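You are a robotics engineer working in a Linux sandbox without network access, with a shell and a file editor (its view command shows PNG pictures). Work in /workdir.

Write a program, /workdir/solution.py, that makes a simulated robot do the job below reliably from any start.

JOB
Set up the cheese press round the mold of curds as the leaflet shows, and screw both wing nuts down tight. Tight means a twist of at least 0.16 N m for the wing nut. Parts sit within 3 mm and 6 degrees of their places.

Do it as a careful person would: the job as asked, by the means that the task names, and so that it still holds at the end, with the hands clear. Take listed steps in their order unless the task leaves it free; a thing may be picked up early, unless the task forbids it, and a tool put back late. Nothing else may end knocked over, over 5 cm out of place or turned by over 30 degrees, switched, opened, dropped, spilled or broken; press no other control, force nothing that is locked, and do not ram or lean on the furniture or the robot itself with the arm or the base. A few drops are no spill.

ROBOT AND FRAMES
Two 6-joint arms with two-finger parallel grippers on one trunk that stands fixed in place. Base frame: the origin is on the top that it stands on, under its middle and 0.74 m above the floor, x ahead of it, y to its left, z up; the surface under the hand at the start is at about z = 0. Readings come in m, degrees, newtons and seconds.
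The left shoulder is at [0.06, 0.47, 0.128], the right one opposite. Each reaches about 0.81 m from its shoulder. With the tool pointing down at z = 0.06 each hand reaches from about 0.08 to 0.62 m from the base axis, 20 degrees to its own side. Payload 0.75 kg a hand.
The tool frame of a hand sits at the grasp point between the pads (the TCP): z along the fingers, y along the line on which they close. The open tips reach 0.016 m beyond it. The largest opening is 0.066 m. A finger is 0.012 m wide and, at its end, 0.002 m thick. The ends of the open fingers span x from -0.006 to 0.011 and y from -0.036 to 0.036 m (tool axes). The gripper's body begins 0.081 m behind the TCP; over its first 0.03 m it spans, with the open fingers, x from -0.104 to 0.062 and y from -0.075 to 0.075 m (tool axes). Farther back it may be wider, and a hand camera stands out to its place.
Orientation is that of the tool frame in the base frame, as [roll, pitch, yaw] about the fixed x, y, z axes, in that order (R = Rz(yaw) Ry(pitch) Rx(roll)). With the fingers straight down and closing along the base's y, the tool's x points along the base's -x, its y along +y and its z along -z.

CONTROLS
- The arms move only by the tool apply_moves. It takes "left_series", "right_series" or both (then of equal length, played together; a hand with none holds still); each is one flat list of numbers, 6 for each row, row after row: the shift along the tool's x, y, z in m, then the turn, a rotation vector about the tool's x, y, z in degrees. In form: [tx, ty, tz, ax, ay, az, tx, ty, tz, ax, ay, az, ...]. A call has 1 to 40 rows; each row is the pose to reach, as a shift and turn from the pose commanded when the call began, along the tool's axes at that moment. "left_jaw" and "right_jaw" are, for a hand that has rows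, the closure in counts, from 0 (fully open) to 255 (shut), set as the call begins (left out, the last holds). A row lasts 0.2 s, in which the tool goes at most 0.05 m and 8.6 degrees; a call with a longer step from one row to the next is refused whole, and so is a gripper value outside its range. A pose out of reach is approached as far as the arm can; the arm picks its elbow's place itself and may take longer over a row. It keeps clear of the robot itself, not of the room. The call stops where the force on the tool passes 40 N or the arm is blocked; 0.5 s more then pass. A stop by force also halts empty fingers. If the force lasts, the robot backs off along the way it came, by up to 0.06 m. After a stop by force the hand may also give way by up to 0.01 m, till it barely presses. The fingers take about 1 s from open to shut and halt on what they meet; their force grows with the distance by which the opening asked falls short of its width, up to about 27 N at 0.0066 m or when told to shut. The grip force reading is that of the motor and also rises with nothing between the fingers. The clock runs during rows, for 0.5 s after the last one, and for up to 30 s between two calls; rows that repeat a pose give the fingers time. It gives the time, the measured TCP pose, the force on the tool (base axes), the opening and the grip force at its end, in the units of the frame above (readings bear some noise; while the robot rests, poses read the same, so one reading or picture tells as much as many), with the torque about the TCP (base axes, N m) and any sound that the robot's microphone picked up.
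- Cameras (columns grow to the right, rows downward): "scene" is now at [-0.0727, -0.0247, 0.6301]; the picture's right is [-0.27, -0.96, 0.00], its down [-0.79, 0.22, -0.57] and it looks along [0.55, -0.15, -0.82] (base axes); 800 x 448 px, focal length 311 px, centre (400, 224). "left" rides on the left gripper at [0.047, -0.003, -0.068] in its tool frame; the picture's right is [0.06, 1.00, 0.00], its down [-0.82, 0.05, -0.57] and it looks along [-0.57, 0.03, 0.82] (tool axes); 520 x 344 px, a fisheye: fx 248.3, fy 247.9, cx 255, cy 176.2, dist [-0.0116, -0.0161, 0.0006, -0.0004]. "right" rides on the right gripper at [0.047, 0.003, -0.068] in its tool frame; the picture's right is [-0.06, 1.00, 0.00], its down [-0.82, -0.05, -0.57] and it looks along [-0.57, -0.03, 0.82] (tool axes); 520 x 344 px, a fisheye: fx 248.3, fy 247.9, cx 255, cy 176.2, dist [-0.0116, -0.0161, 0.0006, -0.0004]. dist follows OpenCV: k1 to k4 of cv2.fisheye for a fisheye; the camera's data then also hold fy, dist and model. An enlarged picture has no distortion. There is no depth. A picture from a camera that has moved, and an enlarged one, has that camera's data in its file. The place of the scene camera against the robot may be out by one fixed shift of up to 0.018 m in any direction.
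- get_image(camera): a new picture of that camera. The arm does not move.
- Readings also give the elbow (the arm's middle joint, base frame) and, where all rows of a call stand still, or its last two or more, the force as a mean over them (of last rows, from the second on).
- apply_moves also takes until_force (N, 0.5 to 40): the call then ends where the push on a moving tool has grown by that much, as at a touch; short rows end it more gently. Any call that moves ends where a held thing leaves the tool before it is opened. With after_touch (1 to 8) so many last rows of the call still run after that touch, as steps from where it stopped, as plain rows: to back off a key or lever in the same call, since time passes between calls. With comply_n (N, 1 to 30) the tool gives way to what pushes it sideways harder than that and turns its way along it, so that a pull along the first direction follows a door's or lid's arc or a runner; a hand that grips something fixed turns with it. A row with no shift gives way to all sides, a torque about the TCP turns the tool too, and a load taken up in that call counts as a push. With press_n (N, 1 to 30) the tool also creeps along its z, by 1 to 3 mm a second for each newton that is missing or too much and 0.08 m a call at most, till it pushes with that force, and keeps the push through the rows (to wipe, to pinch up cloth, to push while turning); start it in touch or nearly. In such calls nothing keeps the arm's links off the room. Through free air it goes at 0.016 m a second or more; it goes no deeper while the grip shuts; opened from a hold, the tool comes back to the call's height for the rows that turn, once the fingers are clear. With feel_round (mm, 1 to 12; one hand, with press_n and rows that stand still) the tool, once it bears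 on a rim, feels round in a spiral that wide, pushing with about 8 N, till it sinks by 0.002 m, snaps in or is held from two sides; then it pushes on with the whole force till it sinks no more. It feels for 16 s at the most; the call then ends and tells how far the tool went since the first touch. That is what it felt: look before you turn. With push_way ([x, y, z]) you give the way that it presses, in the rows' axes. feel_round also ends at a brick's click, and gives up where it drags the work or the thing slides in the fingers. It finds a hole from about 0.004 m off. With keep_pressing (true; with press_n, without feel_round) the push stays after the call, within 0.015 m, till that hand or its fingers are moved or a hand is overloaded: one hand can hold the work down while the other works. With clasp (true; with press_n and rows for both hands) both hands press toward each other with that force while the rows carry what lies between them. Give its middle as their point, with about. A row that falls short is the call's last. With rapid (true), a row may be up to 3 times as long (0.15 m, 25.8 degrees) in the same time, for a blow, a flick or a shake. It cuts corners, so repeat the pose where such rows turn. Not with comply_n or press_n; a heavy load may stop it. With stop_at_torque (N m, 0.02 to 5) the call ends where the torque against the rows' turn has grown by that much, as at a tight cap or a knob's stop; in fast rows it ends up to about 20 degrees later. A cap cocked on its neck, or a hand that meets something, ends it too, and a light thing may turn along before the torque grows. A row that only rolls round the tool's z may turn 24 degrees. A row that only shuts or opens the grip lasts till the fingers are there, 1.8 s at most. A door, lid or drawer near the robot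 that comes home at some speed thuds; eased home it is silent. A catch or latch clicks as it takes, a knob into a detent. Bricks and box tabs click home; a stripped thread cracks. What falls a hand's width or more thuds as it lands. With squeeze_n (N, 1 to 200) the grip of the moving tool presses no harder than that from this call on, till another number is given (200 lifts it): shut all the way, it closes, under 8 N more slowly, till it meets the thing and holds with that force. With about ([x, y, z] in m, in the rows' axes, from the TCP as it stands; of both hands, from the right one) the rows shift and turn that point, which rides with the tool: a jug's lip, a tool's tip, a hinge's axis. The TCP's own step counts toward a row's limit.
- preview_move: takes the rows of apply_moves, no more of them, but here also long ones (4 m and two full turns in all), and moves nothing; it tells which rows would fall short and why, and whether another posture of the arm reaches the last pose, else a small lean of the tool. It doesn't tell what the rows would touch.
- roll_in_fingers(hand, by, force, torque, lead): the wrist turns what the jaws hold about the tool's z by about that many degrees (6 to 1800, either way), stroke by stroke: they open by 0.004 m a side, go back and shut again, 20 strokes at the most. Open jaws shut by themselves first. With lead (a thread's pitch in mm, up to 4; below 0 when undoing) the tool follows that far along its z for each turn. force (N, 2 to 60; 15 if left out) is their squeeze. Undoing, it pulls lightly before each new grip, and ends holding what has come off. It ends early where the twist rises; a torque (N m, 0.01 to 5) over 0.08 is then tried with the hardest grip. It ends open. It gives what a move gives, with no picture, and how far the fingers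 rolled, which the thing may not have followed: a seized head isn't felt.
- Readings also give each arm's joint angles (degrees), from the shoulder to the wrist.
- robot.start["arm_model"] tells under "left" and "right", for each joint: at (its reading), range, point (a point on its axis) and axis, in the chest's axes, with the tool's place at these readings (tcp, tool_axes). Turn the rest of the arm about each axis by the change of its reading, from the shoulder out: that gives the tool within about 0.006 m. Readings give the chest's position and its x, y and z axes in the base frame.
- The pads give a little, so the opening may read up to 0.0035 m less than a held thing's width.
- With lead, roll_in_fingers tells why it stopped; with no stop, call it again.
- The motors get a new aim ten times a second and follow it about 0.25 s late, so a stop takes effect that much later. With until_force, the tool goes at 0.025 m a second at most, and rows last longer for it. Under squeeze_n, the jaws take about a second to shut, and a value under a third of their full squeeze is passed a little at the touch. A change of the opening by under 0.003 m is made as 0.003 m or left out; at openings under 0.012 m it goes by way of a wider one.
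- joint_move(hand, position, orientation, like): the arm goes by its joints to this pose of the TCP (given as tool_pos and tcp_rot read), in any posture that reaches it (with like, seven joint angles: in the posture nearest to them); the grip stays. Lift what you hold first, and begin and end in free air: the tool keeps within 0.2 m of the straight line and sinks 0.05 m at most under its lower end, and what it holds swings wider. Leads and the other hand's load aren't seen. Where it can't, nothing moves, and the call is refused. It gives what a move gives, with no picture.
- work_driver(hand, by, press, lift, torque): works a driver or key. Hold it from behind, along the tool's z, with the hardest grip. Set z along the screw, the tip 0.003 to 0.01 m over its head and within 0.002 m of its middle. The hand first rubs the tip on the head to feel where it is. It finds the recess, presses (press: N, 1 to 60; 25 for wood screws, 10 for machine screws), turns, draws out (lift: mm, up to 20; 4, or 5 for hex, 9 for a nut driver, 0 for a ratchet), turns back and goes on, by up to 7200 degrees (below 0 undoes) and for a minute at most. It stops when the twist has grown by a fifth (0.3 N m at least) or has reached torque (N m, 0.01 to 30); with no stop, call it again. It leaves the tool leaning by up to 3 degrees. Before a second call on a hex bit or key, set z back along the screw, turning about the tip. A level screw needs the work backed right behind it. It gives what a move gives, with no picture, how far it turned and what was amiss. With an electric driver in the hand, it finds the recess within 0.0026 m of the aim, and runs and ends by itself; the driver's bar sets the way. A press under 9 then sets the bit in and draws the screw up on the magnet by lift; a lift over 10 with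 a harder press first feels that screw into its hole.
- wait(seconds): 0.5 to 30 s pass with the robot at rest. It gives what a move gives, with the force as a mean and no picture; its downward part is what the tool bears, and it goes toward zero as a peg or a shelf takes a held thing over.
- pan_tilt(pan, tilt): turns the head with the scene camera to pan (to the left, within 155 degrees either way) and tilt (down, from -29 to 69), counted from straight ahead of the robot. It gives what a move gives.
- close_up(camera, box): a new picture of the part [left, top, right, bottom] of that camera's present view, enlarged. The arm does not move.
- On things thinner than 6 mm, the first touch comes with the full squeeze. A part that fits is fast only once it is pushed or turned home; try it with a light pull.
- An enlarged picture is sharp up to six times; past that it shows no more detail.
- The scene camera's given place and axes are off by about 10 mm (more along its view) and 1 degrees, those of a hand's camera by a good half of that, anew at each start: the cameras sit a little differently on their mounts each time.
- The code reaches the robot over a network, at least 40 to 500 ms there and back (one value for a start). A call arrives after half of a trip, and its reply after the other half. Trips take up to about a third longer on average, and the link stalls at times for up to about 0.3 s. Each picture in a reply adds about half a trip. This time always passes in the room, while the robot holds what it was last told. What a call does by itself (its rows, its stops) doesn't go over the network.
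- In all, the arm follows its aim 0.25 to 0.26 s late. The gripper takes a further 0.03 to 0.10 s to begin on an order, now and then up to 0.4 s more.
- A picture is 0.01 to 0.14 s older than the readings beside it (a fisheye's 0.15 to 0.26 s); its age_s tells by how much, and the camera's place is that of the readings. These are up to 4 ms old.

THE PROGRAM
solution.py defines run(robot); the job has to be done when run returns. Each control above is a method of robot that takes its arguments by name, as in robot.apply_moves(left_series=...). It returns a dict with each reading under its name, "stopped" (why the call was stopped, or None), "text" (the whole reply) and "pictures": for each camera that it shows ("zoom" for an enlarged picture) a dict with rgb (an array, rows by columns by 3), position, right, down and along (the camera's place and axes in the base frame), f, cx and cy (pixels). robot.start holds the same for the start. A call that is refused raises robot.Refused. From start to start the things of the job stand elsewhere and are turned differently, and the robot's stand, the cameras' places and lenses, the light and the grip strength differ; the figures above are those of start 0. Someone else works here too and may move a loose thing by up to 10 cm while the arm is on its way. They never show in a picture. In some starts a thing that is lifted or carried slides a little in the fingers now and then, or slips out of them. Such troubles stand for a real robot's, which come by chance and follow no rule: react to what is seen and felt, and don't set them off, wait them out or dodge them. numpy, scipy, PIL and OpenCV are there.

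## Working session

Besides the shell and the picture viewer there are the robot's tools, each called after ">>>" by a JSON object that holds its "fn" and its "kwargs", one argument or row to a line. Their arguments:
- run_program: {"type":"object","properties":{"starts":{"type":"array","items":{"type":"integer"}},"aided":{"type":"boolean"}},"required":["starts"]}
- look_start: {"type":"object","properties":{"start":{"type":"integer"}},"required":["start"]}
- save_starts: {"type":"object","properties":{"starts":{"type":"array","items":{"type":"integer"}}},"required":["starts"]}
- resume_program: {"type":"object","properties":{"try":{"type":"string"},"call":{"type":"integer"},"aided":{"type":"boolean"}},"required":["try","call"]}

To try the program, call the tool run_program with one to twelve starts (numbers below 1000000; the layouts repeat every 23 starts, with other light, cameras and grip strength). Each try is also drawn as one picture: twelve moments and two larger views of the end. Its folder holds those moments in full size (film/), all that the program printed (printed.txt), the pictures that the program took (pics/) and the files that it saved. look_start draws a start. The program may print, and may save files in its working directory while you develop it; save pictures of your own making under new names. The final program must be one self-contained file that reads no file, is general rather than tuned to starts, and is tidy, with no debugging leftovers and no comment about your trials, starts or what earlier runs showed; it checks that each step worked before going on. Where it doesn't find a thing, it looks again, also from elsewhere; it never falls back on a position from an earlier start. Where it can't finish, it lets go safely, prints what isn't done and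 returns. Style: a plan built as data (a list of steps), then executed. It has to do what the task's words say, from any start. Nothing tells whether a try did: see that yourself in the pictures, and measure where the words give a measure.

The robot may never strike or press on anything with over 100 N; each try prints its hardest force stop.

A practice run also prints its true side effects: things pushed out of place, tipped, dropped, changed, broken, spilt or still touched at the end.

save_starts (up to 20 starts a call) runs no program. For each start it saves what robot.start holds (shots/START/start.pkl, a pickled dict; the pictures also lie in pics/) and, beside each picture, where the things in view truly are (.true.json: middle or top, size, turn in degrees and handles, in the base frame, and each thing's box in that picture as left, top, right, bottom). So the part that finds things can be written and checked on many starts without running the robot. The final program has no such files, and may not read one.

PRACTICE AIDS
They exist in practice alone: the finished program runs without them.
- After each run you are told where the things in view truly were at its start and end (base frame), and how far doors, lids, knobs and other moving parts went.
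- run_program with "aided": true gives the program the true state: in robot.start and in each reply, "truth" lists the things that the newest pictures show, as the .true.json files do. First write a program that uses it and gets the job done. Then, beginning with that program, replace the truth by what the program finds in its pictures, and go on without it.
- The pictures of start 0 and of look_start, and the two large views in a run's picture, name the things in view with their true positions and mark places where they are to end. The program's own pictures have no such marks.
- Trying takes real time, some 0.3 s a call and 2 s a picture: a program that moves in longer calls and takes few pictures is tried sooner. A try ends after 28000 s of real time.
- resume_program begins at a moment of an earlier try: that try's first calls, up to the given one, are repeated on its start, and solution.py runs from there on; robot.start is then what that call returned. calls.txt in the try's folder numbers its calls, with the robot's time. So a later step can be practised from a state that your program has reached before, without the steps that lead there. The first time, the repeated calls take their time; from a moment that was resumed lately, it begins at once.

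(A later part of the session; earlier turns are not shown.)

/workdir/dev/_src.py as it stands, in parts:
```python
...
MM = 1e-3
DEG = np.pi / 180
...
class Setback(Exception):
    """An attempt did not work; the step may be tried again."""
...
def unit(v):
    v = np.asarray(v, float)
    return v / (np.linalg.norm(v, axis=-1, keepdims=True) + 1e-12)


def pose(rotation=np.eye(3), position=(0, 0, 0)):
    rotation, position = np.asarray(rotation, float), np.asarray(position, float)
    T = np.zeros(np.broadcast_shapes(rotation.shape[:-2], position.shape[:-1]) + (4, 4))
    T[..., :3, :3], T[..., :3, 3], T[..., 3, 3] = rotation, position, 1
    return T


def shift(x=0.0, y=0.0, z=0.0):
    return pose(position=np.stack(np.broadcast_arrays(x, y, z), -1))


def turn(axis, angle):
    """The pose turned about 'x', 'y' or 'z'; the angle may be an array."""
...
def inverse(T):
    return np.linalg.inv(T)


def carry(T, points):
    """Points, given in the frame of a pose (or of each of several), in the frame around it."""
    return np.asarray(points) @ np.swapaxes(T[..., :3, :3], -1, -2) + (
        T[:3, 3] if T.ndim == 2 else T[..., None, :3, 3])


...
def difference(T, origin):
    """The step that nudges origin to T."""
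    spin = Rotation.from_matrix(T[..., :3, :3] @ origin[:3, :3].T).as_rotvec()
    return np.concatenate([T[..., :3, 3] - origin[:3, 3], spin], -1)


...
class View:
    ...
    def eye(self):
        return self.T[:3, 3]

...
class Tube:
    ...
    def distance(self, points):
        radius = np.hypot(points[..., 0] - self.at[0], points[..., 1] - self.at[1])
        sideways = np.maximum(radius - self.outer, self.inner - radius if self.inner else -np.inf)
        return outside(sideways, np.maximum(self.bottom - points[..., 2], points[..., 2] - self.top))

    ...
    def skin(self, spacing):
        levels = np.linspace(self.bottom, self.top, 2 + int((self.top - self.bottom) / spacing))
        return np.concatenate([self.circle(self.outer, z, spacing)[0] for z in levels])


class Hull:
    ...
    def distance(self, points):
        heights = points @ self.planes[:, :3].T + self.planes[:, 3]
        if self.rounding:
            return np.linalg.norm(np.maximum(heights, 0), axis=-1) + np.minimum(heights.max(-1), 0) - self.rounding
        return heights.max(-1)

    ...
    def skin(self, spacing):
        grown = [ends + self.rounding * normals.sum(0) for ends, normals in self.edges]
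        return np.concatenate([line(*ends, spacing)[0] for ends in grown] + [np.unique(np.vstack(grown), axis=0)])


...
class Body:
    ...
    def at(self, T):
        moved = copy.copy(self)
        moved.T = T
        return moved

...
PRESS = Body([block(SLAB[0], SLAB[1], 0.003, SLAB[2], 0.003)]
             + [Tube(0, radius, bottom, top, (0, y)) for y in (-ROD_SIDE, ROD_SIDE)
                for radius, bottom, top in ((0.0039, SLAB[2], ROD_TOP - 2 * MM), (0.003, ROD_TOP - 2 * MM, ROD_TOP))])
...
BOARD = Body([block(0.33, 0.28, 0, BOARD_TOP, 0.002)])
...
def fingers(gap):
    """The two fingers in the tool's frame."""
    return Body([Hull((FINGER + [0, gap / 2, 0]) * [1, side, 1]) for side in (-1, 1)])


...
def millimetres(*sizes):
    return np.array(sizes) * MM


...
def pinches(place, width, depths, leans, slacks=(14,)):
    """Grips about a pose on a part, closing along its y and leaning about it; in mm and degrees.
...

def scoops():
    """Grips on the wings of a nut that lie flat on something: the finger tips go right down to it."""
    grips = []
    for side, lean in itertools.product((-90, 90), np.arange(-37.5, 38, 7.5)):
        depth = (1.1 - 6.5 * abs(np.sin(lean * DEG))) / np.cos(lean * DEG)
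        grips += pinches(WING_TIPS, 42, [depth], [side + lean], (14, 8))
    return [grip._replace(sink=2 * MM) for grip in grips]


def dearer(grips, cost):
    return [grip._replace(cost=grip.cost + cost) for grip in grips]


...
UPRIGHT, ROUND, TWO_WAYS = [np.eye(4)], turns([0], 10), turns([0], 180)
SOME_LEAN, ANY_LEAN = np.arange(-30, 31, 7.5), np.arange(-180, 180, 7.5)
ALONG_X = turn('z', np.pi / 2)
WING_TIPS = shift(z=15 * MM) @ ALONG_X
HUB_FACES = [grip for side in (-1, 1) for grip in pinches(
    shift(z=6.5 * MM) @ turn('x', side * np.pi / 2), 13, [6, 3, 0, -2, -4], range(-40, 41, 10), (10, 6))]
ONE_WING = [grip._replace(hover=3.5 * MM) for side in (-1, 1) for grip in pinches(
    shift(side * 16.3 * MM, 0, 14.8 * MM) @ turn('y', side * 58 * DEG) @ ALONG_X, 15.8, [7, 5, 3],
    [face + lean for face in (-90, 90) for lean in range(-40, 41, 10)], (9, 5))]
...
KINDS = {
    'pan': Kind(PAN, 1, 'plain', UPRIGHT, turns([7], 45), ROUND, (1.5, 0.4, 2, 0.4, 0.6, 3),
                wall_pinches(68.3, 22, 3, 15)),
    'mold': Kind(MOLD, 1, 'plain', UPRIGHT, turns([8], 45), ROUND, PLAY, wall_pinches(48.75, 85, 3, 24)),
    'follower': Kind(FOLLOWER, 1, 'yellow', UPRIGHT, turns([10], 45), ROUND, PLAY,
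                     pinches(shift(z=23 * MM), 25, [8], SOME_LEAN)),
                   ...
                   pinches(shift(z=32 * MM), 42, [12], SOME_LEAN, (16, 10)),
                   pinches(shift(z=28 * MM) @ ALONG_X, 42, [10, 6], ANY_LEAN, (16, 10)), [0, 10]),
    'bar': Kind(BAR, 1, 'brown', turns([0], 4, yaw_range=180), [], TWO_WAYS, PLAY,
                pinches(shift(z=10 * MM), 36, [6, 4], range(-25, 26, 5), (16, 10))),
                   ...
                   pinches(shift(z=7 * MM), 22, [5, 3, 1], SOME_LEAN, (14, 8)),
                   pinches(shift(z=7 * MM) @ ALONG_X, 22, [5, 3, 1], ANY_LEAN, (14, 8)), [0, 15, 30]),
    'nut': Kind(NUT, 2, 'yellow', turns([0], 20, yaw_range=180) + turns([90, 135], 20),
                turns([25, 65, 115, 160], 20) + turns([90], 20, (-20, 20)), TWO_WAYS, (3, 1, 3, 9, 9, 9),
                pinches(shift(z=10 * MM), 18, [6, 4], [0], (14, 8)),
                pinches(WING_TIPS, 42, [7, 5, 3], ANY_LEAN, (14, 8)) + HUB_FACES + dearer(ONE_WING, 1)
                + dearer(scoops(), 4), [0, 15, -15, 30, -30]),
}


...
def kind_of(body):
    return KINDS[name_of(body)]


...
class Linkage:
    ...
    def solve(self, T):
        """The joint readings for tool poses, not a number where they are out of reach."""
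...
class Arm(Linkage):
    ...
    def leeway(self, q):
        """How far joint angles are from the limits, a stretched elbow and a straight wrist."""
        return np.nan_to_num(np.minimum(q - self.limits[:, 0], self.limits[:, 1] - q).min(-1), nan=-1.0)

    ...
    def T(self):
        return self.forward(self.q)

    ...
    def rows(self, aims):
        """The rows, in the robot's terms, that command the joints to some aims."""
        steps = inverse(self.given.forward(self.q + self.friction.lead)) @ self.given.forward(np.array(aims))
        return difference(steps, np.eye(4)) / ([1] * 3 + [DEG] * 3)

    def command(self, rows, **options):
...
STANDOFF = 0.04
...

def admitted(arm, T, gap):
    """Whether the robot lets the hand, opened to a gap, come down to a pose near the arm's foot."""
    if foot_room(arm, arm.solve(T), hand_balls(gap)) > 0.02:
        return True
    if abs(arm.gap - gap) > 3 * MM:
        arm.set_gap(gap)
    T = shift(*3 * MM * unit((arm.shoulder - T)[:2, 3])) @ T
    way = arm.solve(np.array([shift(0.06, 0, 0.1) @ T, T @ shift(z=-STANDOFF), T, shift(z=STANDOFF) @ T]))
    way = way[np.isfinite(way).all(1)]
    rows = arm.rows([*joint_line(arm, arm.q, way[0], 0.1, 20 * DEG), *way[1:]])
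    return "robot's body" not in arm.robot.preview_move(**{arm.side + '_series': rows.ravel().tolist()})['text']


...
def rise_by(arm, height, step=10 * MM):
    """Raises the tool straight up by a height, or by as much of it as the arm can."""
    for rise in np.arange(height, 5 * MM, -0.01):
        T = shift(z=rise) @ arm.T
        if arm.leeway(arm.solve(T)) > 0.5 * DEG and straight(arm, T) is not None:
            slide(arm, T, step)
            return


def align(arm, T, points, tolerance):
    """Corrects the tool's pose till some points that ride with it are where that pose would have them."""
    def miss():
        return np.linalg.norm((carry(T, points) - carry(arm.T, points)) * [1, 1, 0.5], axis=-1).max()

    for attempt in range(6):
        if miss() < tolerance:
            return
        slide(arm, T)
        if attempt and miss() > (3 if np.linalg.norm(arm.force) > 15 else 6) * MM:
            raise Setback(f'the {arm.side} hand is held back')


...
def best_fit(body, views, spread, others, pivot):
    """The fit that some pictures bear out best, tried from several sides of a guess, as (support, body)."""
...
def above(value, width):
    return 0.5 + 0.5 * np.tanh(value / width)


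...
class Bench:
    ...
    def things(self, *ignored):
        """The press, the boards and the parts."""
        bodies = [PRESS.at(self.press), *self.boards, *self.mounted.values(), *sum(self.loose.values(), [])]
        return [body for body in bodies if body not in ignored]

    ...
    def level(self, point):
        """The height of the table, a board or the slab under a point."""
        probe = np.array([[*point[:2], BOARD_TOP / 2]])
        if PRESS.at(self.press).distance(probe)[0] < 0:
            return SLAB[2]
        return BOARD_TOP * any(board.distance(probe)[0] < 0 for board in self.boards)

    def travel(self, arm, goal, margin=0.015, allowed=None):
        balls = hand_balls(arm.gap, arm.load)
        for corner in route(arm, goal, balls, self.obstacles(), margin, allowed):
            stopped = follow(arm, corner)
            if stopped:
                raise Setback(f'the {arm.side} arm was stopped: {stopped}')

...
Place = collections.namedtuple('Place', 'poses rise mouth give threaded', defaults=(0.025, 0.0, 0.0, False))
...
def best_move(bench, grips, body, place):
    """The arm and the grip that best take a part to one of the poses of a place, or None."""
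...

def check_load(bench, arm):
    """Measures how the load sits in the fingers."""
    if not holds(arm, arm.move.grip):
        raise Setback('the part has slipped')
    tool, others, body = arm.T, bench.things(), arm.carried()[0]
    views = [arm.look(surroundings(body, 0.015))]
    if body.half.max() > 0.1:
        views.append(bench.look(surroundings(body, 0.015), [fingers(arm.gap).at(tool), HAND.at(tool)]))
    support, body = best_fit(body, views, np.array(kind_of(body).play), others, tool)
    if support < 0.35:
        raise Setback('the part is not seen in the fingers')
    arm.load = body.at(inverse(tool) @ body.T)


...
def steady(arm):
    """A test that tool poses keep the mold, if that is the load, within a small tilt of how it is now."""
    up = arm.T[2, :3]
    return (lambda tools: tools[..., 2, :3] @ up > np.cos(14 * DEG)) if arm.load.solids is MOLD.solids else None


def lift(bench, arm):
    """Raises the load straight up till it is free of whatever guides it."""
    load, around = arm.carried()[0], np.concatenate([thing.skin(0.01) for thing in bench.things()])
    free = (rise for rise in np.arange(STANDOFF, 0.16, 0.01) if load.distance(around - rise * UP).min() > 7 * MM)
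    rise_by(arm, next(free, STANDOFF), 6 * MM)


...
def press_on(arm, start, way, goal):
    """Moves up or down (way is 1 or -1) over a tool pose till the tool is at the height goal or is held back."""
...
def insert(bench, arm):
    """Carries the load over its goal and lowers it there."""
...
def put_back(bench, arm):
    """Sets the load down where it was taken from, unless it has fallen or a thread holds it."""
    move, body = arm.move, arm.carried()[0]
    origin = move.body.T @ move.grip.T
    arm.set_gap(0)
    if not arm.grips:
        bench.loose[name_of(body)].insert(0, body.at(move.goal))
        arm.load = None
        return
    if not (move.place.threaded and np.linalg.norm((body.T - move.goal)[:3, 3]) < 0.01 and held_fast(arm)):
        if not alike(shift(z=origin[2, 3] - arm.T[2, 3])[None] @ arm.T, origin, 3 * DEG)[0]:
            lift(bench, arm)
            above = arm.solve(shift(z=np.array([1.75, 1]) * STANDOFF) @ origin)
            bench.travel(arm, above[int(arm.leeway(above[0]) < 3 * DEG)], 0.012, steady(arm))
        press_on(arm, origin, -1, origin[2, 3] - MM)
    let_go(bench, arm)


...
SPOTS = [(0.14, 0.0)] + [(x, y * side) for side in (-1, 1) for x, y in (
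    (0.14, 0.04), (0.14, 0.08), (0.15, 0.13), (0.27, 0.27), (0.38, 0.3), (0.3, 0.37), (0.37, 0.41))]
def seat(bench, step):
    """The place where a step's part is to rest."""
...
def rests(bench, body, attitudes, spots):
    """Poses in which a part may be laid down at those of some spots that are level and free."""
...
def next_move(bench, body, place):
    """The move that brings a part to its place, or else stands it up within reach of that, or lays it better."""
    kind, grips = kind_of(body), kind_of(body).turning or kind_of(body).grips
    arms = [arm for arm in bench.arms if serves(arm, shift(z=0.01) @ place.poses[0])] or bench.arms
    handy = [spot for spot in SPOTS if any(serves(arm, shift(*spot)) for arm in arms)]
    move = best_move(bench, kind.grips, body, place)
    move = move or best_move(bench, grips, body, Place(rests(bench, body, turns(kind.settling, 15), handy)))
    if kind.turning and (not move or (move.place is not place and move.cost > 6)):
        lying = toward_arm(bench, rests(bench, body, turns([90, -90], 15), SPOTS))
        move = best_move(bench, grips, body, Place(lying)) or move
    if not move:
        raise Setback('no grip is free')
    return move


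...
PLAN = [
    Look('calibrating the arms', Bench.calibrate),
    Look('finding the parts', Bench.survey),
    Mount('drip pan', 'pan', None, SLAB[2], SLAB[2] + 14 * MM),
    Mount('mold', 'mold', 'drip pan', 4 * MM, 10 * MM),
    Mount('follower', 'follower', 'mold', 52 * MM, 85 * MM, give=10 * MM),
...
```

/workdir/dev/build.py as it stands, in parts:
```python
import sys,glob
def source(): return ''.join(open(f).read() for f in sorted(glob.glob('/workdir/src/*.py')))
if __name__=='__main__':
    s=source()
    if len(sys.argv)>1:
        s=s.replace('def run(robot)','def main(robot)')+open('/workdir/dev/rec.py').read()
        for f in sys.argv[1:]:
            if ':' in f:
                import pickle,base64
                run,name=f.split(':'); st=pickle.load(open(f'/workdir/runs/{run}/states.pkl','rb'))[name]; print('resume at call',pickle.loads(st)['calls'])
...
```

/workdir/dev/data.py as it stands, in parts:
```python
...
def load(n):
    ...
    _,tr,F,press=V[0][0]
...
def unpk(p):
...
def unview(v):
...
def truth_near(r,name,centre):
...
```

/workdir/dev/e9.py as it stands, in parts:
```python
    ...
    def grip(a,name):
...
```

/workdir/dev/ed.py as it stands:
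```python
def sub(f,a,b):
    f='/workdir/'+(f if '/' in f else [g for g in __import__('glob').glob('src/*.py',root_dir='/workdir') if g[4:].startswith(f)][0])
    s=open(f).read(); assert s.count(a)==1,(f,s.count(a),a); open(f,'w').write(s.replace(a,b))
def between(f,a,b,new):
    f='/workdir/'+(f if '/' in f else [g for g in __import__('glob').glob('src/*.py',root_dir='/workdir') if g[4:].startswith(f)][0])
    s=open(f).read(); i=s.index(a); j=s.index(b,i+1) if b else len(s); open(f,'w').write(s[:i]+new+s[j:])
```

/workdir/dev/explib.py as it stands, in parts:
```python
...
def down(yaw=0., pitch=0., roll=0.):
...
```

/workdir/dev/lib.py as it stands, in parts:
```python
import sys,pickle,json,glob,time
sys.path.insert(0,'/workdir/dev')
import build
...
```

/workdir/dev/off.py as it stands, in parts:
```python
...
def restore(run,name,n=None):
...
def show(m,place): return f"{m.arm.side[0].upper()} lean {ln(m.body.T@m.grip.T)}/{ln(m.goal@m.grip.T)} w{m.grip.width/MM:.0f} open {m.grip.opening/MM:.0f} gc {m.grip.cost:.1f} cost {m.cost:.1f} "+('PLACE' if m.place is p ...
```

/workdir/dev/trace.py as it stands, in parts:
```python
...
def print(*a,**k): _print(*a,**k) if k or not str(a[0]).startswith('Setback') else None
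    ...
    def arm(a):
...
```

```bash
cd /workdir; cat > /tmp/p2.py <<'EOF'
import sys; sys.path.insert(0,'/workdir/dev')
from ed import *
sub('d_ar',"""        return difference(steps, np.eye(4)) / ([1] * 3 + [DEG] * 3)
""","""        rows = difference(steps, np.eye(4)) / ([1] * 3 + [DEG] * 3)
        for before, spin in zip(rows[:, 3:], rows[1:, 3:]):
            if np.linalg.norm(spin - before) > 180:
                spin -= 360 * unit(spin)
        return rows
""")
sub('d_ar',"that command the joints to some aims.","that command the joints to some aims; they turn on past 180 degrees.")
sub('e_mo','''def admitted(arm, T, gap):''','''def raised(arm, T, height):
    """A tool pose raised by a height: straight up or, near the arm's foot, slanting away from that."""
    away = (T - arm.shoulder)[:2, 3]
    return shift(*unit(away) * height / 2 * (np.linalg.norm(away) < 0.17), height) @ T


def admitted(arm, T, gap):''')
sub('e_mo',"T, shift(z=STANDOFF) @ T]))","T, raised(arm, T, STANDOFF)]))")
sub('e_mo',"        T = shift(z=rise) @ arm.T\n","        T = raised(arm, arm.T, rise)\n")
sub('e_mo',"Raises the tool straight up by a height","Raises the tool by a height")
sub('e_mo',"        if attempt and miss() > (3 if np.linalg.norm(arm.force) > 15 else 6) * MM:\n","""        force = np.linalg.norm(arm.force)
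        if attempt and miss() > (6 * MM if force < 15 else 3 * MM if force < 22 else tolerance):
""")
sub('i_ha',"""            above = arm.solve(shift(z=np.array([1.75, 1]) * STANDOFF) @ origin)
            bench.travel(arm, above[int(arm.leeway(above[0]) < 3 * DEG)], 0.012, steady(arm))
        press_on(arm, origin, -1, origin[2, 3] - MM)
""","""            above = arm.solve(np.array([raised(arm, origin, share * STANDOFF) for share in (1.75, 1)]))
            bench.travel(arm, above[int(arm.leeway(above[0]) < 3 * DEG)], 0.012, steady(arm))
        press_on(arm, arm.T, -1, origin[2, 3] - MM)
""")
sub('i_ha','"""Raises the load straight up till','"""Raises the load till')
EOF
python3 /tmp/p2.py; cd dev; cat lib.py | head -30; cat t24.py | head -30; cat > t50.py <<'EOF'
# slide hypotheses in check_load, on recorded views
from data import *
import glob
def measure(body,views,others,tool):
    play=np.array(kind_of(body).play); out=[]
    for s in (0,7,14,21,28):
        D=shift(z=-s*MM); out.append(best_fit(body.at(D@body.T),views,play,others,D@tool))
        if out[0][0]>.72: break
    return out
for f in sorted(glob.glob('/workdir/runs/03[13]_*/views.pkl'))[int(sys.argv[1])::2]:
    for r in pickle.load(open(f,'rb')):
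        if r['tag']!='held' or r['body'][0] not in('pan','mold','pusher','follower'): continue
        body=unpk(r['body']); views=[unview(v) for v in r['views']]; others=[unpk(o) for o in r['others']]
        o=measure(body,views,others,r['tool'])
        if len(o)==1: continue
        t=truth_near(r,r['body'][0],body.centre); k=int(np.argmax([x[0] for x in o]))
        print(f[14:25],r['call'],r['body'][0],np.round([x[0] for x in o],2),'dz',[round((x[1].centre-body.centre)[2]/MM) for x in o],'true',t and round((carry(r['F'],t['centre'])-body.centre)[2]/MM,1),t and t['tilt'],'<<<' if o[k][0]>o[0][0]+.03 else '',flush=True)
EOF
export OMP_NUM_THREADS=1 OPENBLAS_NUM_THREADS=1; (python3 t50.py 0 >/tmp/a.txt 2>&1 & python3 t50.py 1 > /tmp/b.txt 2>&1; wait); cat /tmp/a.txt /tmp/b.txt
```

```text
import sys,pickle,json,glob,time
sys.path.insert(0,'/workdir/dev')
import build
exec(compile(build.source(),'/workdir/dev/_src.py','exec'))
open('/workdir/dev/_src.py','w').write(build.source())
from PIL import Image
from mont import mont
np.set_printoptions(precision=2,suppress=True,linewidth=170)
U6=np.array([MM]*3+[DEG]*3)
class Fake:
    """kinematic stand-in"""
    class Refused(Exception): pass
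    def __init__(s,n):
        s.start=pickle.load(open(f'/workdir/shots/{n}/start.pkl','rb')); s.r=dict(s.start); s.calls=0
    def preview_move(s,**k): s.previews=getattr(s,'previews',0)+1; return dict(text='')
    def apply_moves(s,**k):
        s.calls+=1
        for h in('left','right'):
            if h+'_series' in k:
                r=np.array(k[h+'_series'][-6:]); R=Rotation.from_euler('xyz',s.r[h+'_tcp_rot'],degrees=True)
                s.r[h+'_tool_pos']=s.r[h+'_tool_pos']+R.apply(r[:3]); s.r[h+'_tcp_rot']=(R*Rotation.from_rotvec(r[3:],degrees=True)).as_euler('xyz',degrees=True)
        return dict(s.r)
def pic(f):
    p=json.load(open(f[:-4]+'.json')); p['rgb']=np.array(Image.open(f).convert('RGB')); return p
def draw(view,bodies,others=(),k=1,col=(0,255,0),sp=3):
    im=cv2.resize(np.clip(view.rgb,0,255).astype(np.uint8),None,fx=k,fy=k,interpolation=cv2.INTER_CUBIC)
    for b in bodies:
        P,_=b.outline(view.eye,sp/view.scale(b.centre),[o for o in others if o is not b])
        for u in (view.project(P)+0.5)*k-0.5:
            if abs(u).max()<5000: cv2.circle(im,tuple(np.round(u*16).astype(int).tolist()),10,col,-1,cv2.LINE_AA,4)
# offline survey test
from data import *
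from t16 import white_of
def bench_for(n):
    d=load(n); b=Bench(Fake(n)); b.press=d['press']; w=white_of(d); b.park=lambda *a,**k:None
    for k in('over','left','right'): d[k].white=w
    b.overview=d['over']
    b.look=lambda P: d['over'] if abs(P[:,1].mean())<.15 else d['left' if P[:,1].mean()>0 else 'right']
    return b,d
if __name__=='__main__':
  for n in map(int,sys.argv[1:]):
    b,d=bench_for(n); t0=time.time(); p=b.press; b.survey(); out=[]
    for k,v in b.loose.items():
        C=[carry(d['F'],t['centre']) for t in d['truth'] if k in t['name'] and 'press' not in t['name']]
        out.append(k+':'+','.join(f'{min(np.linalg.norm((x.centre-c)[:2]) for c in C)/MM:.0f}' for x in v))
    print(n,' '.join(out),(difference(b.press,p)/UNITS).round(1) if p is not b.press else '',round(time.time()-t0),flush=True)
031_start1/ 188 pusher [0.69 0.68 0.69 0.69 0.69] dz [0, 1, -21, -22, -23] true 0.8 1 
031_start12 73 pan [0.72 0.47 0.34 0.33 0.26] dz [-1, -6, -13, -21, -28] true -0.2 1 
031_start16 74 pan [0.67 0.4  0.29 0.27 0.2 ] dz [-1, -6, -10, -21, -29] true -0.8 0 
031_start16 108 mold [0.57 0.4  0.31 0.32 0.33] dz [0, -5, -15, -21, -32] true -0.5 1 
031_start16 113 mold [0.57 0.49 0.35 0.36 0.4 ] dz [0, -2, -13, -20, -31] true 0.1 1 
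031_start16 193 pusher [0.72 0.65 0.3  0.31 0.29] dz [0, 0, -12, -22, -32] true -0.2 90 
031_start16 219 pusher [0.22 0.37 0.9  0.75 0.08] dz [0, -5, -17, -17, -23] true -17.1 88 <<<
031_start4/ 78 pan [0.59 0.36 0.28 0.32 0.27] dz [-1, -7, -14, -22, -27] true -1.7 1 
031_start4/ 117 mold [0.34 0.37 0.4  0.39 0.4 ] dz [-1, -6, -11, -18, -32] true -26.9 11 <<<
031_start6/ 74 pan [0.53 0.38 0.31 0.27 0.25] dz [1, -3, -15, -21, -28] true 0.8 7 
031_start6/ 122 pan [0.62 0.46 0.29 0.17 0.16] dz [0, -4, -8, -20, -28] true -0.6 8 
031_start6/ 126 pan [0.69 0.46 0.32 0.26 0.22] dz [0, -4, -9, -21, -28] true 0.2 0 
031_start6/ 244 pusher [0.71 0.66 0.61 0.67 0.65] dz [-1, 0, -21, -22, -24] true 0.8 0 
031_start8/ 75 pan [0.64 0.51 0.37 0.32 0.27] dz [0, -6, -11, -21, -28] true -0.4 1 
031_start8/ 78 pan [0.68 0.52 0.37 0.31 0.26] dz [-1, -3, -11, -21, -28] true 0.0 1 
031_start8/ 112 mold [0.66 0.71 0.49 0.44 0.43] dz [-5, -6, -10, -22, -29] true -5.9 1 <<<
033_start0/ 77 pan [0.67 0.46 0.35 0.35 0.37] dz [1, -6, -14, -21, -28] true 1.1 7 
033_start0/ 114 mold [0.54 0.63 0.44 0.39 0.38] dz [1, -4, -11, -21, -27] true -2.6 2 <<<
033_start0/ 118 mold [0.72 0.71 0.49 0.46 0.48] dz [-4, -3, -14, -20, -28] true -2.9 1 
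033_start0/ 139 mold [0.7  0.45 0.39 0.39 0.41] dz [2, -5, -13, -20, -27] true 3.1 2 
033_start0/ 214 pusher [0.66 0.63 0.58 0.6  0.66] dz [-1, 0, -22, -24, -30] true 0.6 0 
033_start13 74 pan [0.48 0.38 0.26 0.26 0.27] dz [-1, -6, -15, -21, -28] true -0.2 1 
033_start13 81 pan [0.63 0.47 0.31 0.3  0.29] dz [0, -4, -10, -21, -28] true 0.2 1 
033_start13 123 mold [0.72 0.67 0.37 0.38 0.4 ] dz [0, 0, -14, -21, -27] true 0.3 1 
033_start16 72 pan [0.6  0.39 0.3  0.25 0.21] dz [-2, -6, -11, -21, -28] true -1.1 1 
033_start16 79 pan [0.67 0.48 0.28 0.29 0.25] dz [0, -3, -11, -21, -28] true 0.3 1 
033_start16 113 mold [0.7  0.55 0.33 0.34 0.43] dz [0, -1, -14, -22, -34] true 0.4 0 
033_start2/ 76 pan [0.72 0.45 0.33 0.31 0.29] dz [0, -6, -10, -21, -28] true -0.6 0 
033_start2/ 185 pusher [0.63 0.57 0.54 0.58 0.58] dz [1, 1, -22, -22, -23] true 1.5 0 
033_start2/ 190 pusher [0.71 0.68 0.59 0.64 0.63] dz [0, 0, -21, -21, -24] true -0.2 2 
033_start4/ 80 pan [0.56 0.47 0.41 0.4  0.32] dz [0, -7, -13, -21, -28] true -1.2 1 
033_start4/ 86 pan [0.45 0.56 0.63 0.44 0.41] dz [-1, -9, -10, -21, -29] true -8.8 2 <<<
033_start4/ 100 pan [0.4  0.53 0.59 0.48 0.42] dz [-3, -10, -15, -20, -27] true -11.1 4 <<<
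033_start8/ 74 pan [0.71 0.52 0.36 0.32 0.28] dz [-1, -3, -11, -21, -28] true -1.5 1 
033_start8/ 112 mold [0.63 0.54 0.36 0.33 0.36] dz [1, -2, -12, -20, -26] true -0.2 2 
031_start10 77 pan [0.53 0.39 0.31 0.32 0.22] dz [-1, -4, -11, -21, -24] true -1.2 1 
031_start10 82 pan [0.7  0.48 0.33 0.32 0.28] dz [0, -3, -12, -21, -28] true -0.7 1 
031_start10 118 mold [0.68 0.7  0.43 0.42 0.45] dz [-1, -3, -14, -21, -35] true -2.9 1 
031_start14 82 pan [0.59 0.54 0.39 0.34 0.27] dz [0, -4, -13, -21, -28] true -1.3 2 
031_start14 87 pan [0.68 0.68 0.39 0.39 0.34] dz [-3, -3, -12, -21, -28] true -1.3 2 
031_start14 199 pusher [0.68 0.64 0.56 0.6  0.65] dz [0, 0, -23, -23, -29] true 0.7 0 
031_start19 185 pusher [0.7  0.59 0.12 0.06 0.08] dz [-1, -4, -12, -20, -28] true -0.6 90 
031_start19 189 pusher [0.68 0.66 0.63 0.64 0.64] dz [0, 0, -20, -24, -24] true 0.3 12 
031_start19 216 pusher [0.67 0.67 0.44 0.45 0.47] dz [1, 1, -20, -21, -28] true 1.2 0 
031_start5/ 79 pan [0.57 0.43 0.36 0.37 0.28] dz [0, -6, -12, -20, -28] true -1.0 1 
031_start5/ 85 pan [0.71 0.71 0.43 0.41 0.38] dz [-3, -3, -13, -21, -28] true -3.0 1 
031_start7/ 76 pan [0.5  0.4  0.26 0.29 0.25] dz [-1, -7, -10, -21, -28] true -0.4 1 
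031_start7/ 81 pan [0.6  0.49 0.33 0.26 0.26] dz [0, -4, -10, -21, -28] true 0.2 1 
031_start7/ 112 mold [0.66 0.66 0.43 0.42 0.48] dz [-1, -2, -12, -19, -32] true -1.8 1 
031_start9/ 75 pan [0.7  0.43 0.32 0.35 0.26] dz [-1, -6, -11, -22, -29] true -0.8 1 
033_start11 116 mold [0.67 0.36 0.33 0.33 0.38] dz [-1, -5, -15, -26, -29] true -1.4 1 
033_start14 80 pan [0.7  0.32 0.25 0.26 0.25] dz [0, -8, -14, -21, -29] true -0.5 0 
033_start14 206 pusher [0.66 0.63 0.58 0.58 0.56] dz [0, 0, -19, -23, -25] true 0.3 1 
033_start17 74 pan [0.71 0.39 0.27 0.31 0.27] dz [-1, -6, -15, -21, -27] true -0.2 1 
033_start17 225 pusher [0.69 0.65 0.48 0.44 0.47] dz [1, 1, -4, -23, -28] true 0.6 0 
033_start3/ 72 pan [0.72 0.69 0.44 0.35 0.24] dz [-2, -3, -13, -21, -28] true -2.2 1 
033_start3/ 76 pan [0.71 0.5  0.35 0.27 0.24] dz [0, -4, -12, -21, -27] true 0.3 0 
033_start5/ 79 pan [0.72 0.41 0.33 0.34 0.29] dz [0, -6, -15, -19, -29] true 0.1 1 
033_start5/ 84 pan [0.53 0.76 0.48 0.37 0.4 ] dz [0, -5, -10, -22, -28] true -7.9 0 <<<
033_start5/ 217 pusher [0.48 0.53 0.54 0.54 0.65] dz [0, -7, -13, -14, -27] true -26.2 7 <<<
033_start9/ 72 pan [0.7  0.56 0.37 0.37 0.3 ] dz [-1, -3, -13, -21, -28] true -0.6 1 
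033_start9/ 115 mold [0.63 0.54 0.45 0.39 0.41] dz [1, -5, -11, -19, -28] true -0.5 2 
```

```bash
cd /workdir; cat > /tmp/p3.py <<'EOF'
import sys; sys.path.insert(0,'/workdir/dev')
from ed import *
sub('i_ha',"""    support, body = best_fit(body, views, np.array(kind_of(body).play), others, tool)
    if support < 0.35:
        raise Setback('the part is not seen in the fingers')
    arm.load = body.at(inverse(tool) @ body.T)
""","""    support, seen = 0.35, None
    for slid in shift(z=-millimetres(0, 7, 14, 21, 28)):
        merit, found = best_fit(body.at(slid @ body.T), views, np.array(kind_of(body).play), others, slid @ tool)
        if merit > support:
            support, seen = merit + 0.04, found
        if support > 0.72:
            break
    if not seen:
        raise Setback('the part is not seen in the fingers')
    arm.load = seen.at(inverse(tool) @ seen.T)
""")
sub('i_ha','"""Measures how the load sits in the fingers."""','"""Measures how the load sits in the fingers, where it may have slid down."""')
sub('i_ha',"""    check_load(bench, arm)
    bench.failed_grips.pop()
""","""    check_load(bench, arm)
    if np.linalg.norm(arm.load.centre - carry(inverse(grip.T), body.middle)) > 9 * MM:
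        raise Setback('the part has slid in the fingers')
    bench.failed_grips.pop()
""")
EOF
python3 /tmp/p3.py; cd dev; cat > t51.py <<'EOF'
# coverage of next_move for parts that fell near the press
from off import *
import collections
def cases(kind,rng,b,n):
    out=[]; K=KINDS[kind]
    att={'nut':[(0,0),(90,0),(90,19),(90,19),(135,0)],'collar':[(0,0),(90,0)],'pusher':[(0,0),(90,0),(90,0),(180,0)]}[kind]
    mounted=[x for x in b.things() if x.solids not in (BOARD.solids,PRESS.solids)]
    while len(out)<n:
        t,s=att[rng.integers(len(att))]; R=turn('z',rng.uniform(-np.pi,np.pi))@turn('x',t*DEG)@turn('z',s*DEG*rng.choice([-1,1]))@shift(*-K.shape.middle)
        p=carry(b.press,[rng.uniform(-.125,.11),rng.uniform(-.165,.165),0]); lev=b.level(p)
        body=K.shape.at(R); body=body.at(shift(p[0],p[1],lev-body.skin(.002)[:,2].min())@R); sk=body.skin(.004)
        if min(o.distance(sk+[0,0,.0005]).min() for o in b.things())<-.0003: continue
        loc=carry(inverse(b.press),p)
        if lev>.02 and (abs(loc[0])>.075 or abs(loc[1])>.12): continue
        out.append((body,t,loc,lev))
    return out
if __name__=='__main__':
  for kind,step in [(k,{'nut':'left wing nut','collar':'left collar','pusher':'pusher'}[k]) for k in sys.argv[2:]]:
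    b=restore('033_start4' if sys.argv[1]=='0' else '033_start9',step); b.loose={k:[] for k in b.loose}; st=[s for s in PLAN if s.name==step][0]; C=collections.defaultdict(list); t0=time.time()
    for body,t,loc,lev in cases(kind,np.random.default_rng(int(sys.argv[1])),b,30):
        b.loose[kind]=[body]; place=seat(b,st)
        try: m=next_move(b,body,place); s=show(m,place)
        except Setback: m=None; s='FAIL'
        C['slab' if lev>.02 else 'table'].append(bool(m))
        if not m or m.cost>7: print(kind,'tilt',t,(loc[:2]/MM).round(),round(lev/MM),'axis',np.round(body.T[:2,2],1),'wing',np.round(body.T[:,0][:3],1),s,flush=True)
    print(kind,{k:(sum(v),len(v)) for k,v in C.items()},round(time.time()-t0),'s',flush=True)
EOF
export OMP_NUM_THREADS=1 OPENBLAS_NUM_THREADS=1; (python3 t51.py 0 nut collar pusher >/tmp/a.txt 2>&1 & python3 t51.py 1 nut collar pusher > /tmp/b.txt 2>&1; wait); cat /tmp/a.txt /tmp/b.txt
```

```text
nut tilt 0 [ 60. -86.] 33 axis [0. 0.] wing [-0.5  0.9  0. ] FAIL
nut tilt 135 [-78. 146.] 0 axis [ 0.6 -0.3] wing [0.5 0.9 0. ] FAIL
nut tilt 0 [ 23. 141.] 0 axis [0. 0.] wing [-0.8 -0.6  0. ] FAIL
nut tilt 135 [-21. 142.] 0 axis [ 0.2 -0.7] wing [1.  0.2 0. ] FAIL
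nut tilt 90 [  19. -156.] 0 axis [ 1.  -0.1] wing [ 0.1  0.9 -0.3] FAIL
nut tilt 135 [  73. -143.] 0 axis [-0.3  0.6] wing [-0.9 -0.4  0. ] FAIL
nut tilt 90 [102.  21.] 0 axis [-0.4 -0.9] wing [ 0.9 -0.4 -0.3] FAIL
nut tilt 90 [-10. 157.] 0 axis [-0.4 -0.9] wing [ 0.9 -0.4 -0.3] L lean 41/38 w42 open 50 gc 4.6 cost 7.4 @[312. 370.] tilt 90
nut tilt 135 [  33. -101.] 33 axis [-0.7  0.3] wing [-0.4 -0.9  0. ] FAIL
nut tilt 135 [-104.  -35.] 0 axis [ 0.7 -0.1] wing [0.2 1.  0. ] FAIL
nut tilt 90 [  -8. -111.] 33 axis [ 0.7 -0.7] wing [0.7 0.7 0. ] FAIL
nut {'slab': (5, 8), 'table': (15, 22)} 243 s
collar tilt 90 [-72.  41.] 33 axis [0.6 0.8] wing [-0.8  0.6  0. ] FAIL
collar tilt 90 [ -71. -148.] 0 axis [1.  0.3] wing [-0.3  1.   0. ] FAIL
collar tilt 90 [ 98. -13.] 0 axis [0. 1.] wing [-1.  0.  0.] FAIL
collar tilt 90 [  19. -156.] 0 axis [ 1.  -0.1] wing [0.1 1.  0. ] FAIL
collar {'slab': (6, 7), 'table': (20, 23)} 167 s
pusher tilt 180 [106.  24.] 0 axis [-0.  0.] wing [-0.8 -0.5  0. ] FAIL
pusher {'slab': (16, 16), 'table': (13, 14)} 47 s
nut tilt 90 [ -17. -144.] 0 axis [ 0.2 -1. ] wing [ 0.9  0.2 -0.3] R lean 41/23 w42 open 50 gc 4.6 cost 7.5 @[148. 124.] tilt 30
nut tilt 90 [-5. 83.] 33 axis [ 0.1 -1. ] wing [1.  0.1 0. ] FAIL
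nut tilt 135 [  69. -111.] 33 axis [-0.3  0.7] wing [-0.9 -0.4  0. ] FAIL
nut tilt 0 [   3. -100.] 33 axis [0. 0.] wing [ 0.5 -0.8  0. ] R lean 60/30 w42 open 56 gc 4.0 cost 9.2 @[137.  11.] tilt 90
nut tilt 0 [61. 86.] 33 axis [0. 0.] wing [-0.2  1.   0. ] FAIL
nut tilt 135 [-56.  89.] 33 axis [0.7 0.2] wing [-0.2  1.   0. ] FAIL
nut tilt 90 [102. -32.] 0 axis [-0.8  0.6] wing [-0.6 -0.8  0.3] FAIL
nut tilt 0 [103. -71.] 0 axis [0. 0.] wing [ 1. -0.  0.] FAIL
nut tilt 0 [-103.   33.] 0 axis [0. 0.] wing [ 0.6 -0.8  0. ] R lean 52/23 w42 open 50 gc 4.6 cost 8.9 @[148. 124.] tilt 30
nut tilt 90 [-94. -37.] 0 axis [-0.9 -0.5] wing [ 0.5 -0.8  0.3] R lean 41/23 w42 open 50 gc 4.6 cost 10.0 @[144.  36.] tilt 30
nut tilt 90 [  -8. -153.] 0 axis [ 0.7 -0.7] wing [ 0.7  0.7 -0.3] FAIL
nut {'table': (13, 16), 'slab': (10, 14)} 210 s
collar tilt 0 [-5. 83.] 33 axis [0. 0.] wing [1.  0.1 0. ] FAIL
collar tilt 90 [ -80. -138.] 0 axis [0.9 0.3] wing [-0.3  0.9  0. ] FAIL
collar tilt 0 [   3. -100.] 33 axis [0. 0.] wing [ 0.5 -0.8  0. ] FAIL
collar tilt 90 [ -65. -141.] 0 axis [-1.  0.] wing [-0. -1.  0.] FAIL
collar tilt 90 [-94. -37.] 0 axis [-0.9 -0.5] wing [ 0.5 -0.9  0. ] FAIL
collar {'table': (16, 19), 'slab': (9, 11)} 259 s
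pusher tilt 90 [-31. 148.] 0 axis [-1. -0.] wing [ 0. -1.  0.] FAIL
pusher {'slab': (15, 15), 'table': (14, 15)} 42 s
```

```bash
cd /workdir; cat > /tmp/p4.py <<'EOF'
import sys; sys.path.insert(0,'/workdir/dev')
from ed import *
between('c_zk',"HUB_FACES = [grip","ONE_WING =","")
sub('c_zk','''def scoops():''','''def end_pinches(length, depths, leans, slacks):
    """Grips on the two end faces of a round part."""
    return [grip for side in (-1, 1) for grip in pinches(
        shift(z=length / 2 * MM) @ turn('x', side * np.pi / 2), length, depths, leans, slacks)]


def scoops():''')
sub('c_zk',"pinches(shift(z=28 * MM) @ ALONG_X, 42, [10, 6], ANY_LEAN, (16, 10)), [0, 10]),","pinches(shift(z=28 * MM) @ ALONG_X, 42, [10, 6], ANY_LEAN, (16, 10))\n                   + dearer(end_pinches(50, [0, -8], [0], (12, 7)), 3), [0, 10]),")
sub('c_zk',"pinches(shift(z=7 * MM) @ ALONG_X, 22, [5, 3, 1], ANY_LEAN, (14, 8)), [0, 15, 30]),","pinches(shift(z=7 * MM) @ ALONG_X, 22, [5, 3, 1], ANY_LEAN, (14, 8))\n                   + dearer(end_pinches(14, [4, 0, -3], [0], (10, 6)), 3), [0, 15, 30]),")
sub('c_zk',"""pinches(WING_TIPS, 42, [7, 5, 3], ANY_LEAN, (14, 8)) + HUB_FACES + dearer(ONE_WING, 1)
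                + dearer(scoops(), 4), [0, 15, -15, 30, -30]),""","""pinches(WING_TIPS, 42, [7, 5, 3], ANY_LEAN, (14, 8))
                + end_pinches(13, [6, 3, 0, -2, -4], range(-40, 41, 10), (10, 6)) + dearer(ONE_WING, 1)
                + dearer(pinches(shift(z=9 * MM), 18, [4, 1], range(-60, 61, 10), (12, 6)), 2) + dearer(scoops(), 4),
                [0, 15, -15, 30, -30]),""")
EOF
python3 /tmp/p4.py; cd dev; export OMP_NUM_THREADS=1 OPENBLAS_NUM_THREADS=1; (timeout 560 python3 t51.py 0 nut collar pusher >/tmp/a.txt 2>&1 & timeout 560 python3 t51.py 1 nut collar pusher > /tmp/b.txt 2>&1; wait); cat /tmp/a.txt /tmp/b.txt
```

```text
nut tilt 135 [-78. 146.] 0 axis [ 0.6 -0.3] wing [0.5 0.9 0. ] FAIL
nut tilt 0 [ 23. 141.] 0 axis [0. 0.] wing [-0.8 -0.6  0. ] FAIL
nut tilt 135 [-21. 142.] 0 axis [ 0.2 -0.7] wing [1.  0.2 0. ] FAIL
nut tilt 90 [  19. -156.] 0 axis [ 1.  -0.1] wing [ 0.1  0.9 -0.3] FAIL
nut tilt 135 [  73. -143.] 0 axis [-0.3  0.6] wing [-0.9 -0.4  0. ] FAIL
nut tilt 90 [102.  21.] 0 axis [-0.4 -0.9] wing [ 0.9 -0.4 -0.3] FAIL
nut tilt 90 [-10. 157.] 0 axis [-0.4 -0.9] wing [ 0.9 -0.4 -0.3] L lean 41/38 w42 open 50 gc 4.6 cost 7.4 @[312. 370.] tilt 90
nut tilt 135 [  33. -101.] 33 axis [-0.7  0.3] wing [-0.4 -0.9  0. ] FAIL
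nut tilt 135 [-104.  -35.] 0 axis [ 0.7 -0.1] wing [0.2 1.  0. ] FAIL
nut tilt 90 [  -8. -111.] 33 axis [ 0.7 -0.7] wing [0.7 0.7 0. ] FAIL
nut {'slab': (6, 8), 'table': (15, 22)} 241 s
collar tilt 90 [ 98. -13.] 0 axis [0. 1.] wing [-1.  0.  0.] FAIL
collar {'slab': (7, 7), 'table': (22, 23)} 170 s
pusher tilt 180 [106.  24.] 0 axis [-0.  0.] wing [-0.8 -0.5  0. ] FAIL
pusher {'slab': (16, 16), 'table': (13, 14)} 46 s
nut tilt 90 [ -17. -144.] 0 axis [ 0.2 -1. ] wing [ 0.9  0.2 -0.3] R lean 41/23 w42 open 50 gc 4.6 cost 7.5 @[148. 124.] tilt 30
nut tilt 90 [-5. 83.] 33 axis [ 0.1 -1. ] wing [1.  0.1 0. ] FAIL
nut tilt 135 [  69. -111.] 33 axis [-0.3  0.7] wing [-0.9 -0.4  0. ] FAIL
nut tilt 0 [   3. -100.] 33 axis [0. 0.] wing [ 0.5 -0.8  0. ] R lean 60/30 w42 open 56 gc 4.0 cost 9.2 @[137.  11.] tilt 90
nut tilt 0 [61. 86.] 33 axis [0. 0.] wing [-0.2  1.   0. ] FAIL
nut tilt 135 [-56.  89.] 33 axis [0.7 0.2] wing [-0.2  1.   0. ] FAIL
nut tilt 90 [102. -32.] 0 axis [-0.8  0.6] wing [-0.6 -0.8  0.3] FAIL
nut tilt 90 [-94. -37.] 0 axis [-0.9 -0.5] wing [ 0.5 -0.8  0.3] R lean 41/23 w42 open 50 gc 4.6 cost 10.0 @[144.  36.] tilt 30
nut tilt 90 [  -8. -153.] 0 axis [ 0.7 -0.7] wing [ 0.7  0.7 -0.3] FAIL
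nut {'table': (14, 16), 'slab': (10, 14)} 208 s
collar tilt 0 [-5. 83.] 33 axis [0. 0.] wing [1.  0.1 0. ] FAIL
collar tilt 0 [   3. -100.] 33 axis [0. 0.] wing [ 0.5 -0.8  0. ] FAIL
collar tilt 90 [-94. -37.] 0 axis [-0.9 -0.5] wing [ 0.5 -0.9  0. ] R lean 50/0 w14 open 20 gc 4.1 cost 8.4 @[138.  33.] tilt 90
collar {'table': (19, 19), 'slab': (9, 11)} 262 s
pusher {'slab': (15, 15), 'table': (15, 15)} 41 s
```

```bash
cd /workdir; cat > /tmp/p5.py <<'EOF'
import sys; sys.path.insert(0,'/workdir/dev')
from ed import *
sub('k_pl',"""    if not move:
        raise Setback('no grip is free')
""","""    move = move or best_move(bench, grips, body, Place(rests(bench, body, ROUND @ pose(body.T[:3, :3]), SPOTS)))
    if not move:
        raise Setback('no grip is free')
""")
sub('k_pl','''or else stands it up within reach of that, or lays it better."""''','''or else stands it up near that, lays it better or shifts it."""''')
EOF
python3 /tmp/p5.py; cd dev; export OMP_NUM_THREADS=1 OPENBLAS_NUM_THREADS=1; (timeout 560 python3 t51.py 0 nut >/tmp/a.txt 2>&1 & timeout 560 python3 t51.py 1 nut > /tmp/b.txt 2>&1; wait); cat /tmp/a.txt /tmp/b.txt; cat t40.py
```

```text
nut tilt 0 [ 23. 141.] 0 axis [0. 0.] wing [-0.8 -0.6  0. ] FAIL
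nut tilt 135 [-21. 142.] 0 axis [ 0.2 -0.7] wing [1.  0.2 0. ] FAIL
nut tilt 90 [  19. -156.] 0 axis [ 1.  -0.1] wing [ 0.1  0.9 -0.3] FAIL
nut tilt 90 [102.  21.] 0 axis [-0.4 -0.9] wing [ 0.9 -0.4 -0.3] FAIL
nut tilt 90 [-10. 157.] 0 axis [-0.4 -0.9] wing [ 0.9 -0.4 -0.3] L lean 41/38 w42 open 50 gc 4.6 cost 7.4 @[312. 370.] tilt 90
nut tilt 135 [  33. -101.] 33 axis [-0.7  0.3] wing [-0.4 -0.9  0. ] FAIL
nut tilt 135 [-104.  -35.] 0 axis [ 0.7 -0.1] wing [0.2 1.  0. ] FAIL
nut tilt 90 [  -8. -111.] 33 axis [ 0.7 -0.7] wing [0.7 0.7 0. ] FAIL
nut {'slab': (6, 8), 'table': (17, 22)} 264 s
nut tilt 90 [ -17. -144.] 0 axis [ 0.2 -1. ] wing [ 0.9  0.2 -0.3] R lean 41/23 w42 open 50 gc 4.6 cost 7.5 @[148. 124.] tilt 30
nut tilt 90 [-5. 83.] 33 axis [ 0.1 -1. ] wing [1.  0.1 0. ] FAIL
nut tilt 0 [   3. -100.] 33 axis [0. 0.] wing [ 0.5 -0.8  0. ] R lean 60/30 w42 open 56 gc 4.0 cost 9.2 @[137.  11.] tilt 90
nut tilt 0 [61. 86.] 33 axis [0. 0.] wing [-0.2  1.   0. ] FAIL
nut tilt 135 [-56.  89.] 33 axis [0.7 0.2] wing [-0.2  1.   0. ] FAIL
nut tilt 90 [102. -32.] 0 axis [-0.8  0.6] wing [-0.6 -0.8  0.3] FAIL
nut tilt 90 [-94. -37.] 0 axis [-0.9 -0.5] wing [ 0.5 -0.8  0.3] R lean 41/23 w42 open 50 gc 4.6 cost 10.0 @[144.  36.] tilt 30
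nut tilt 90 [  -8. -153.] 0 axis [ 0.7 -0.7] wing [ 0.7  0.7 -0.3] FAIL
nut {'table': (14, 16), 'slab': (11, 14)} 225 s
from off import *
def nm(o): return next((k for k in('STAND','LEAFLET','PRESS','BOARD','PEGS','TABLE',*[x.upper() for x in KINDS]) if globals()[k].solids is o.solids))
def fam(g): return 'scoop' if g.sink else 'tips' if g.width>.02 else 'wing' if abs(carry(g.T,[0,0,TIP])[0])>.009 else 'hub'
def why(b,body,n=2):
  k=kind_of(body); fl=floors(b.boards); obs=[t for t in b.obstacles(body) if t not in fl]
  for arm in b.arms:
    out={}
    for g in k.turning or k.grips:
        tools=body.T@np.array(k.symmetries)@g.T; s=strain(arm,tools,STANDOFF); ok=(tools[:,2,2]<-.5)&np.isfinite(arm.solve(tools)).all(1)
        if not ok.any(): continue
        tools=tools[ok]; balls=hand_balls(g.opening); balls[:,3]+=7*MM*(balls[:,3]>0)
        q=np.nan_to_num(arm.solve(approaches(tools,STANDOFF,[.15,.45,1])))
        be=clearance(arm,q[0],balls,fl)+g.sink; bs=np.array([clearance(arm,q,balls,[o]).min(0) for o in obs]); ft=foot_room(arm,q[0],balls)
        for i in range(len(tools)): out.setdefault(fam(g),[]).append((min(be[i]/MM,bs[:,i].min()/MM,arm.leeway(q[:,i]).min()/DEG-4,ft[i]/MM+20),f'below {be[i]/MM:.1f} beside {bs[:,i].min()/MM:.1f} {nm(obs[bs[:,i].argmin()])} foot {ft[i]/MM:.0f} lean {ln(tools[i])} open {g.opening/MM:.0f} gc {g.cost:.1f} strain {s[ok][i]:.1f} q {(q[0,i]/DEG).round()}'))
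    for f,o in out.items():
        for x in sorted(o,reverse=True)[:n]: print('  ',arm.side,f,x[1])
if __name__=='__main__':
    b,body,place=case(sys.argv[1],sys.argv[2],int(sys.argv[3]))
    for a in b.arms: a.readings=b.robot.start
    print(body.centre/MM,body.T[:3,2]); why(b,body)
```

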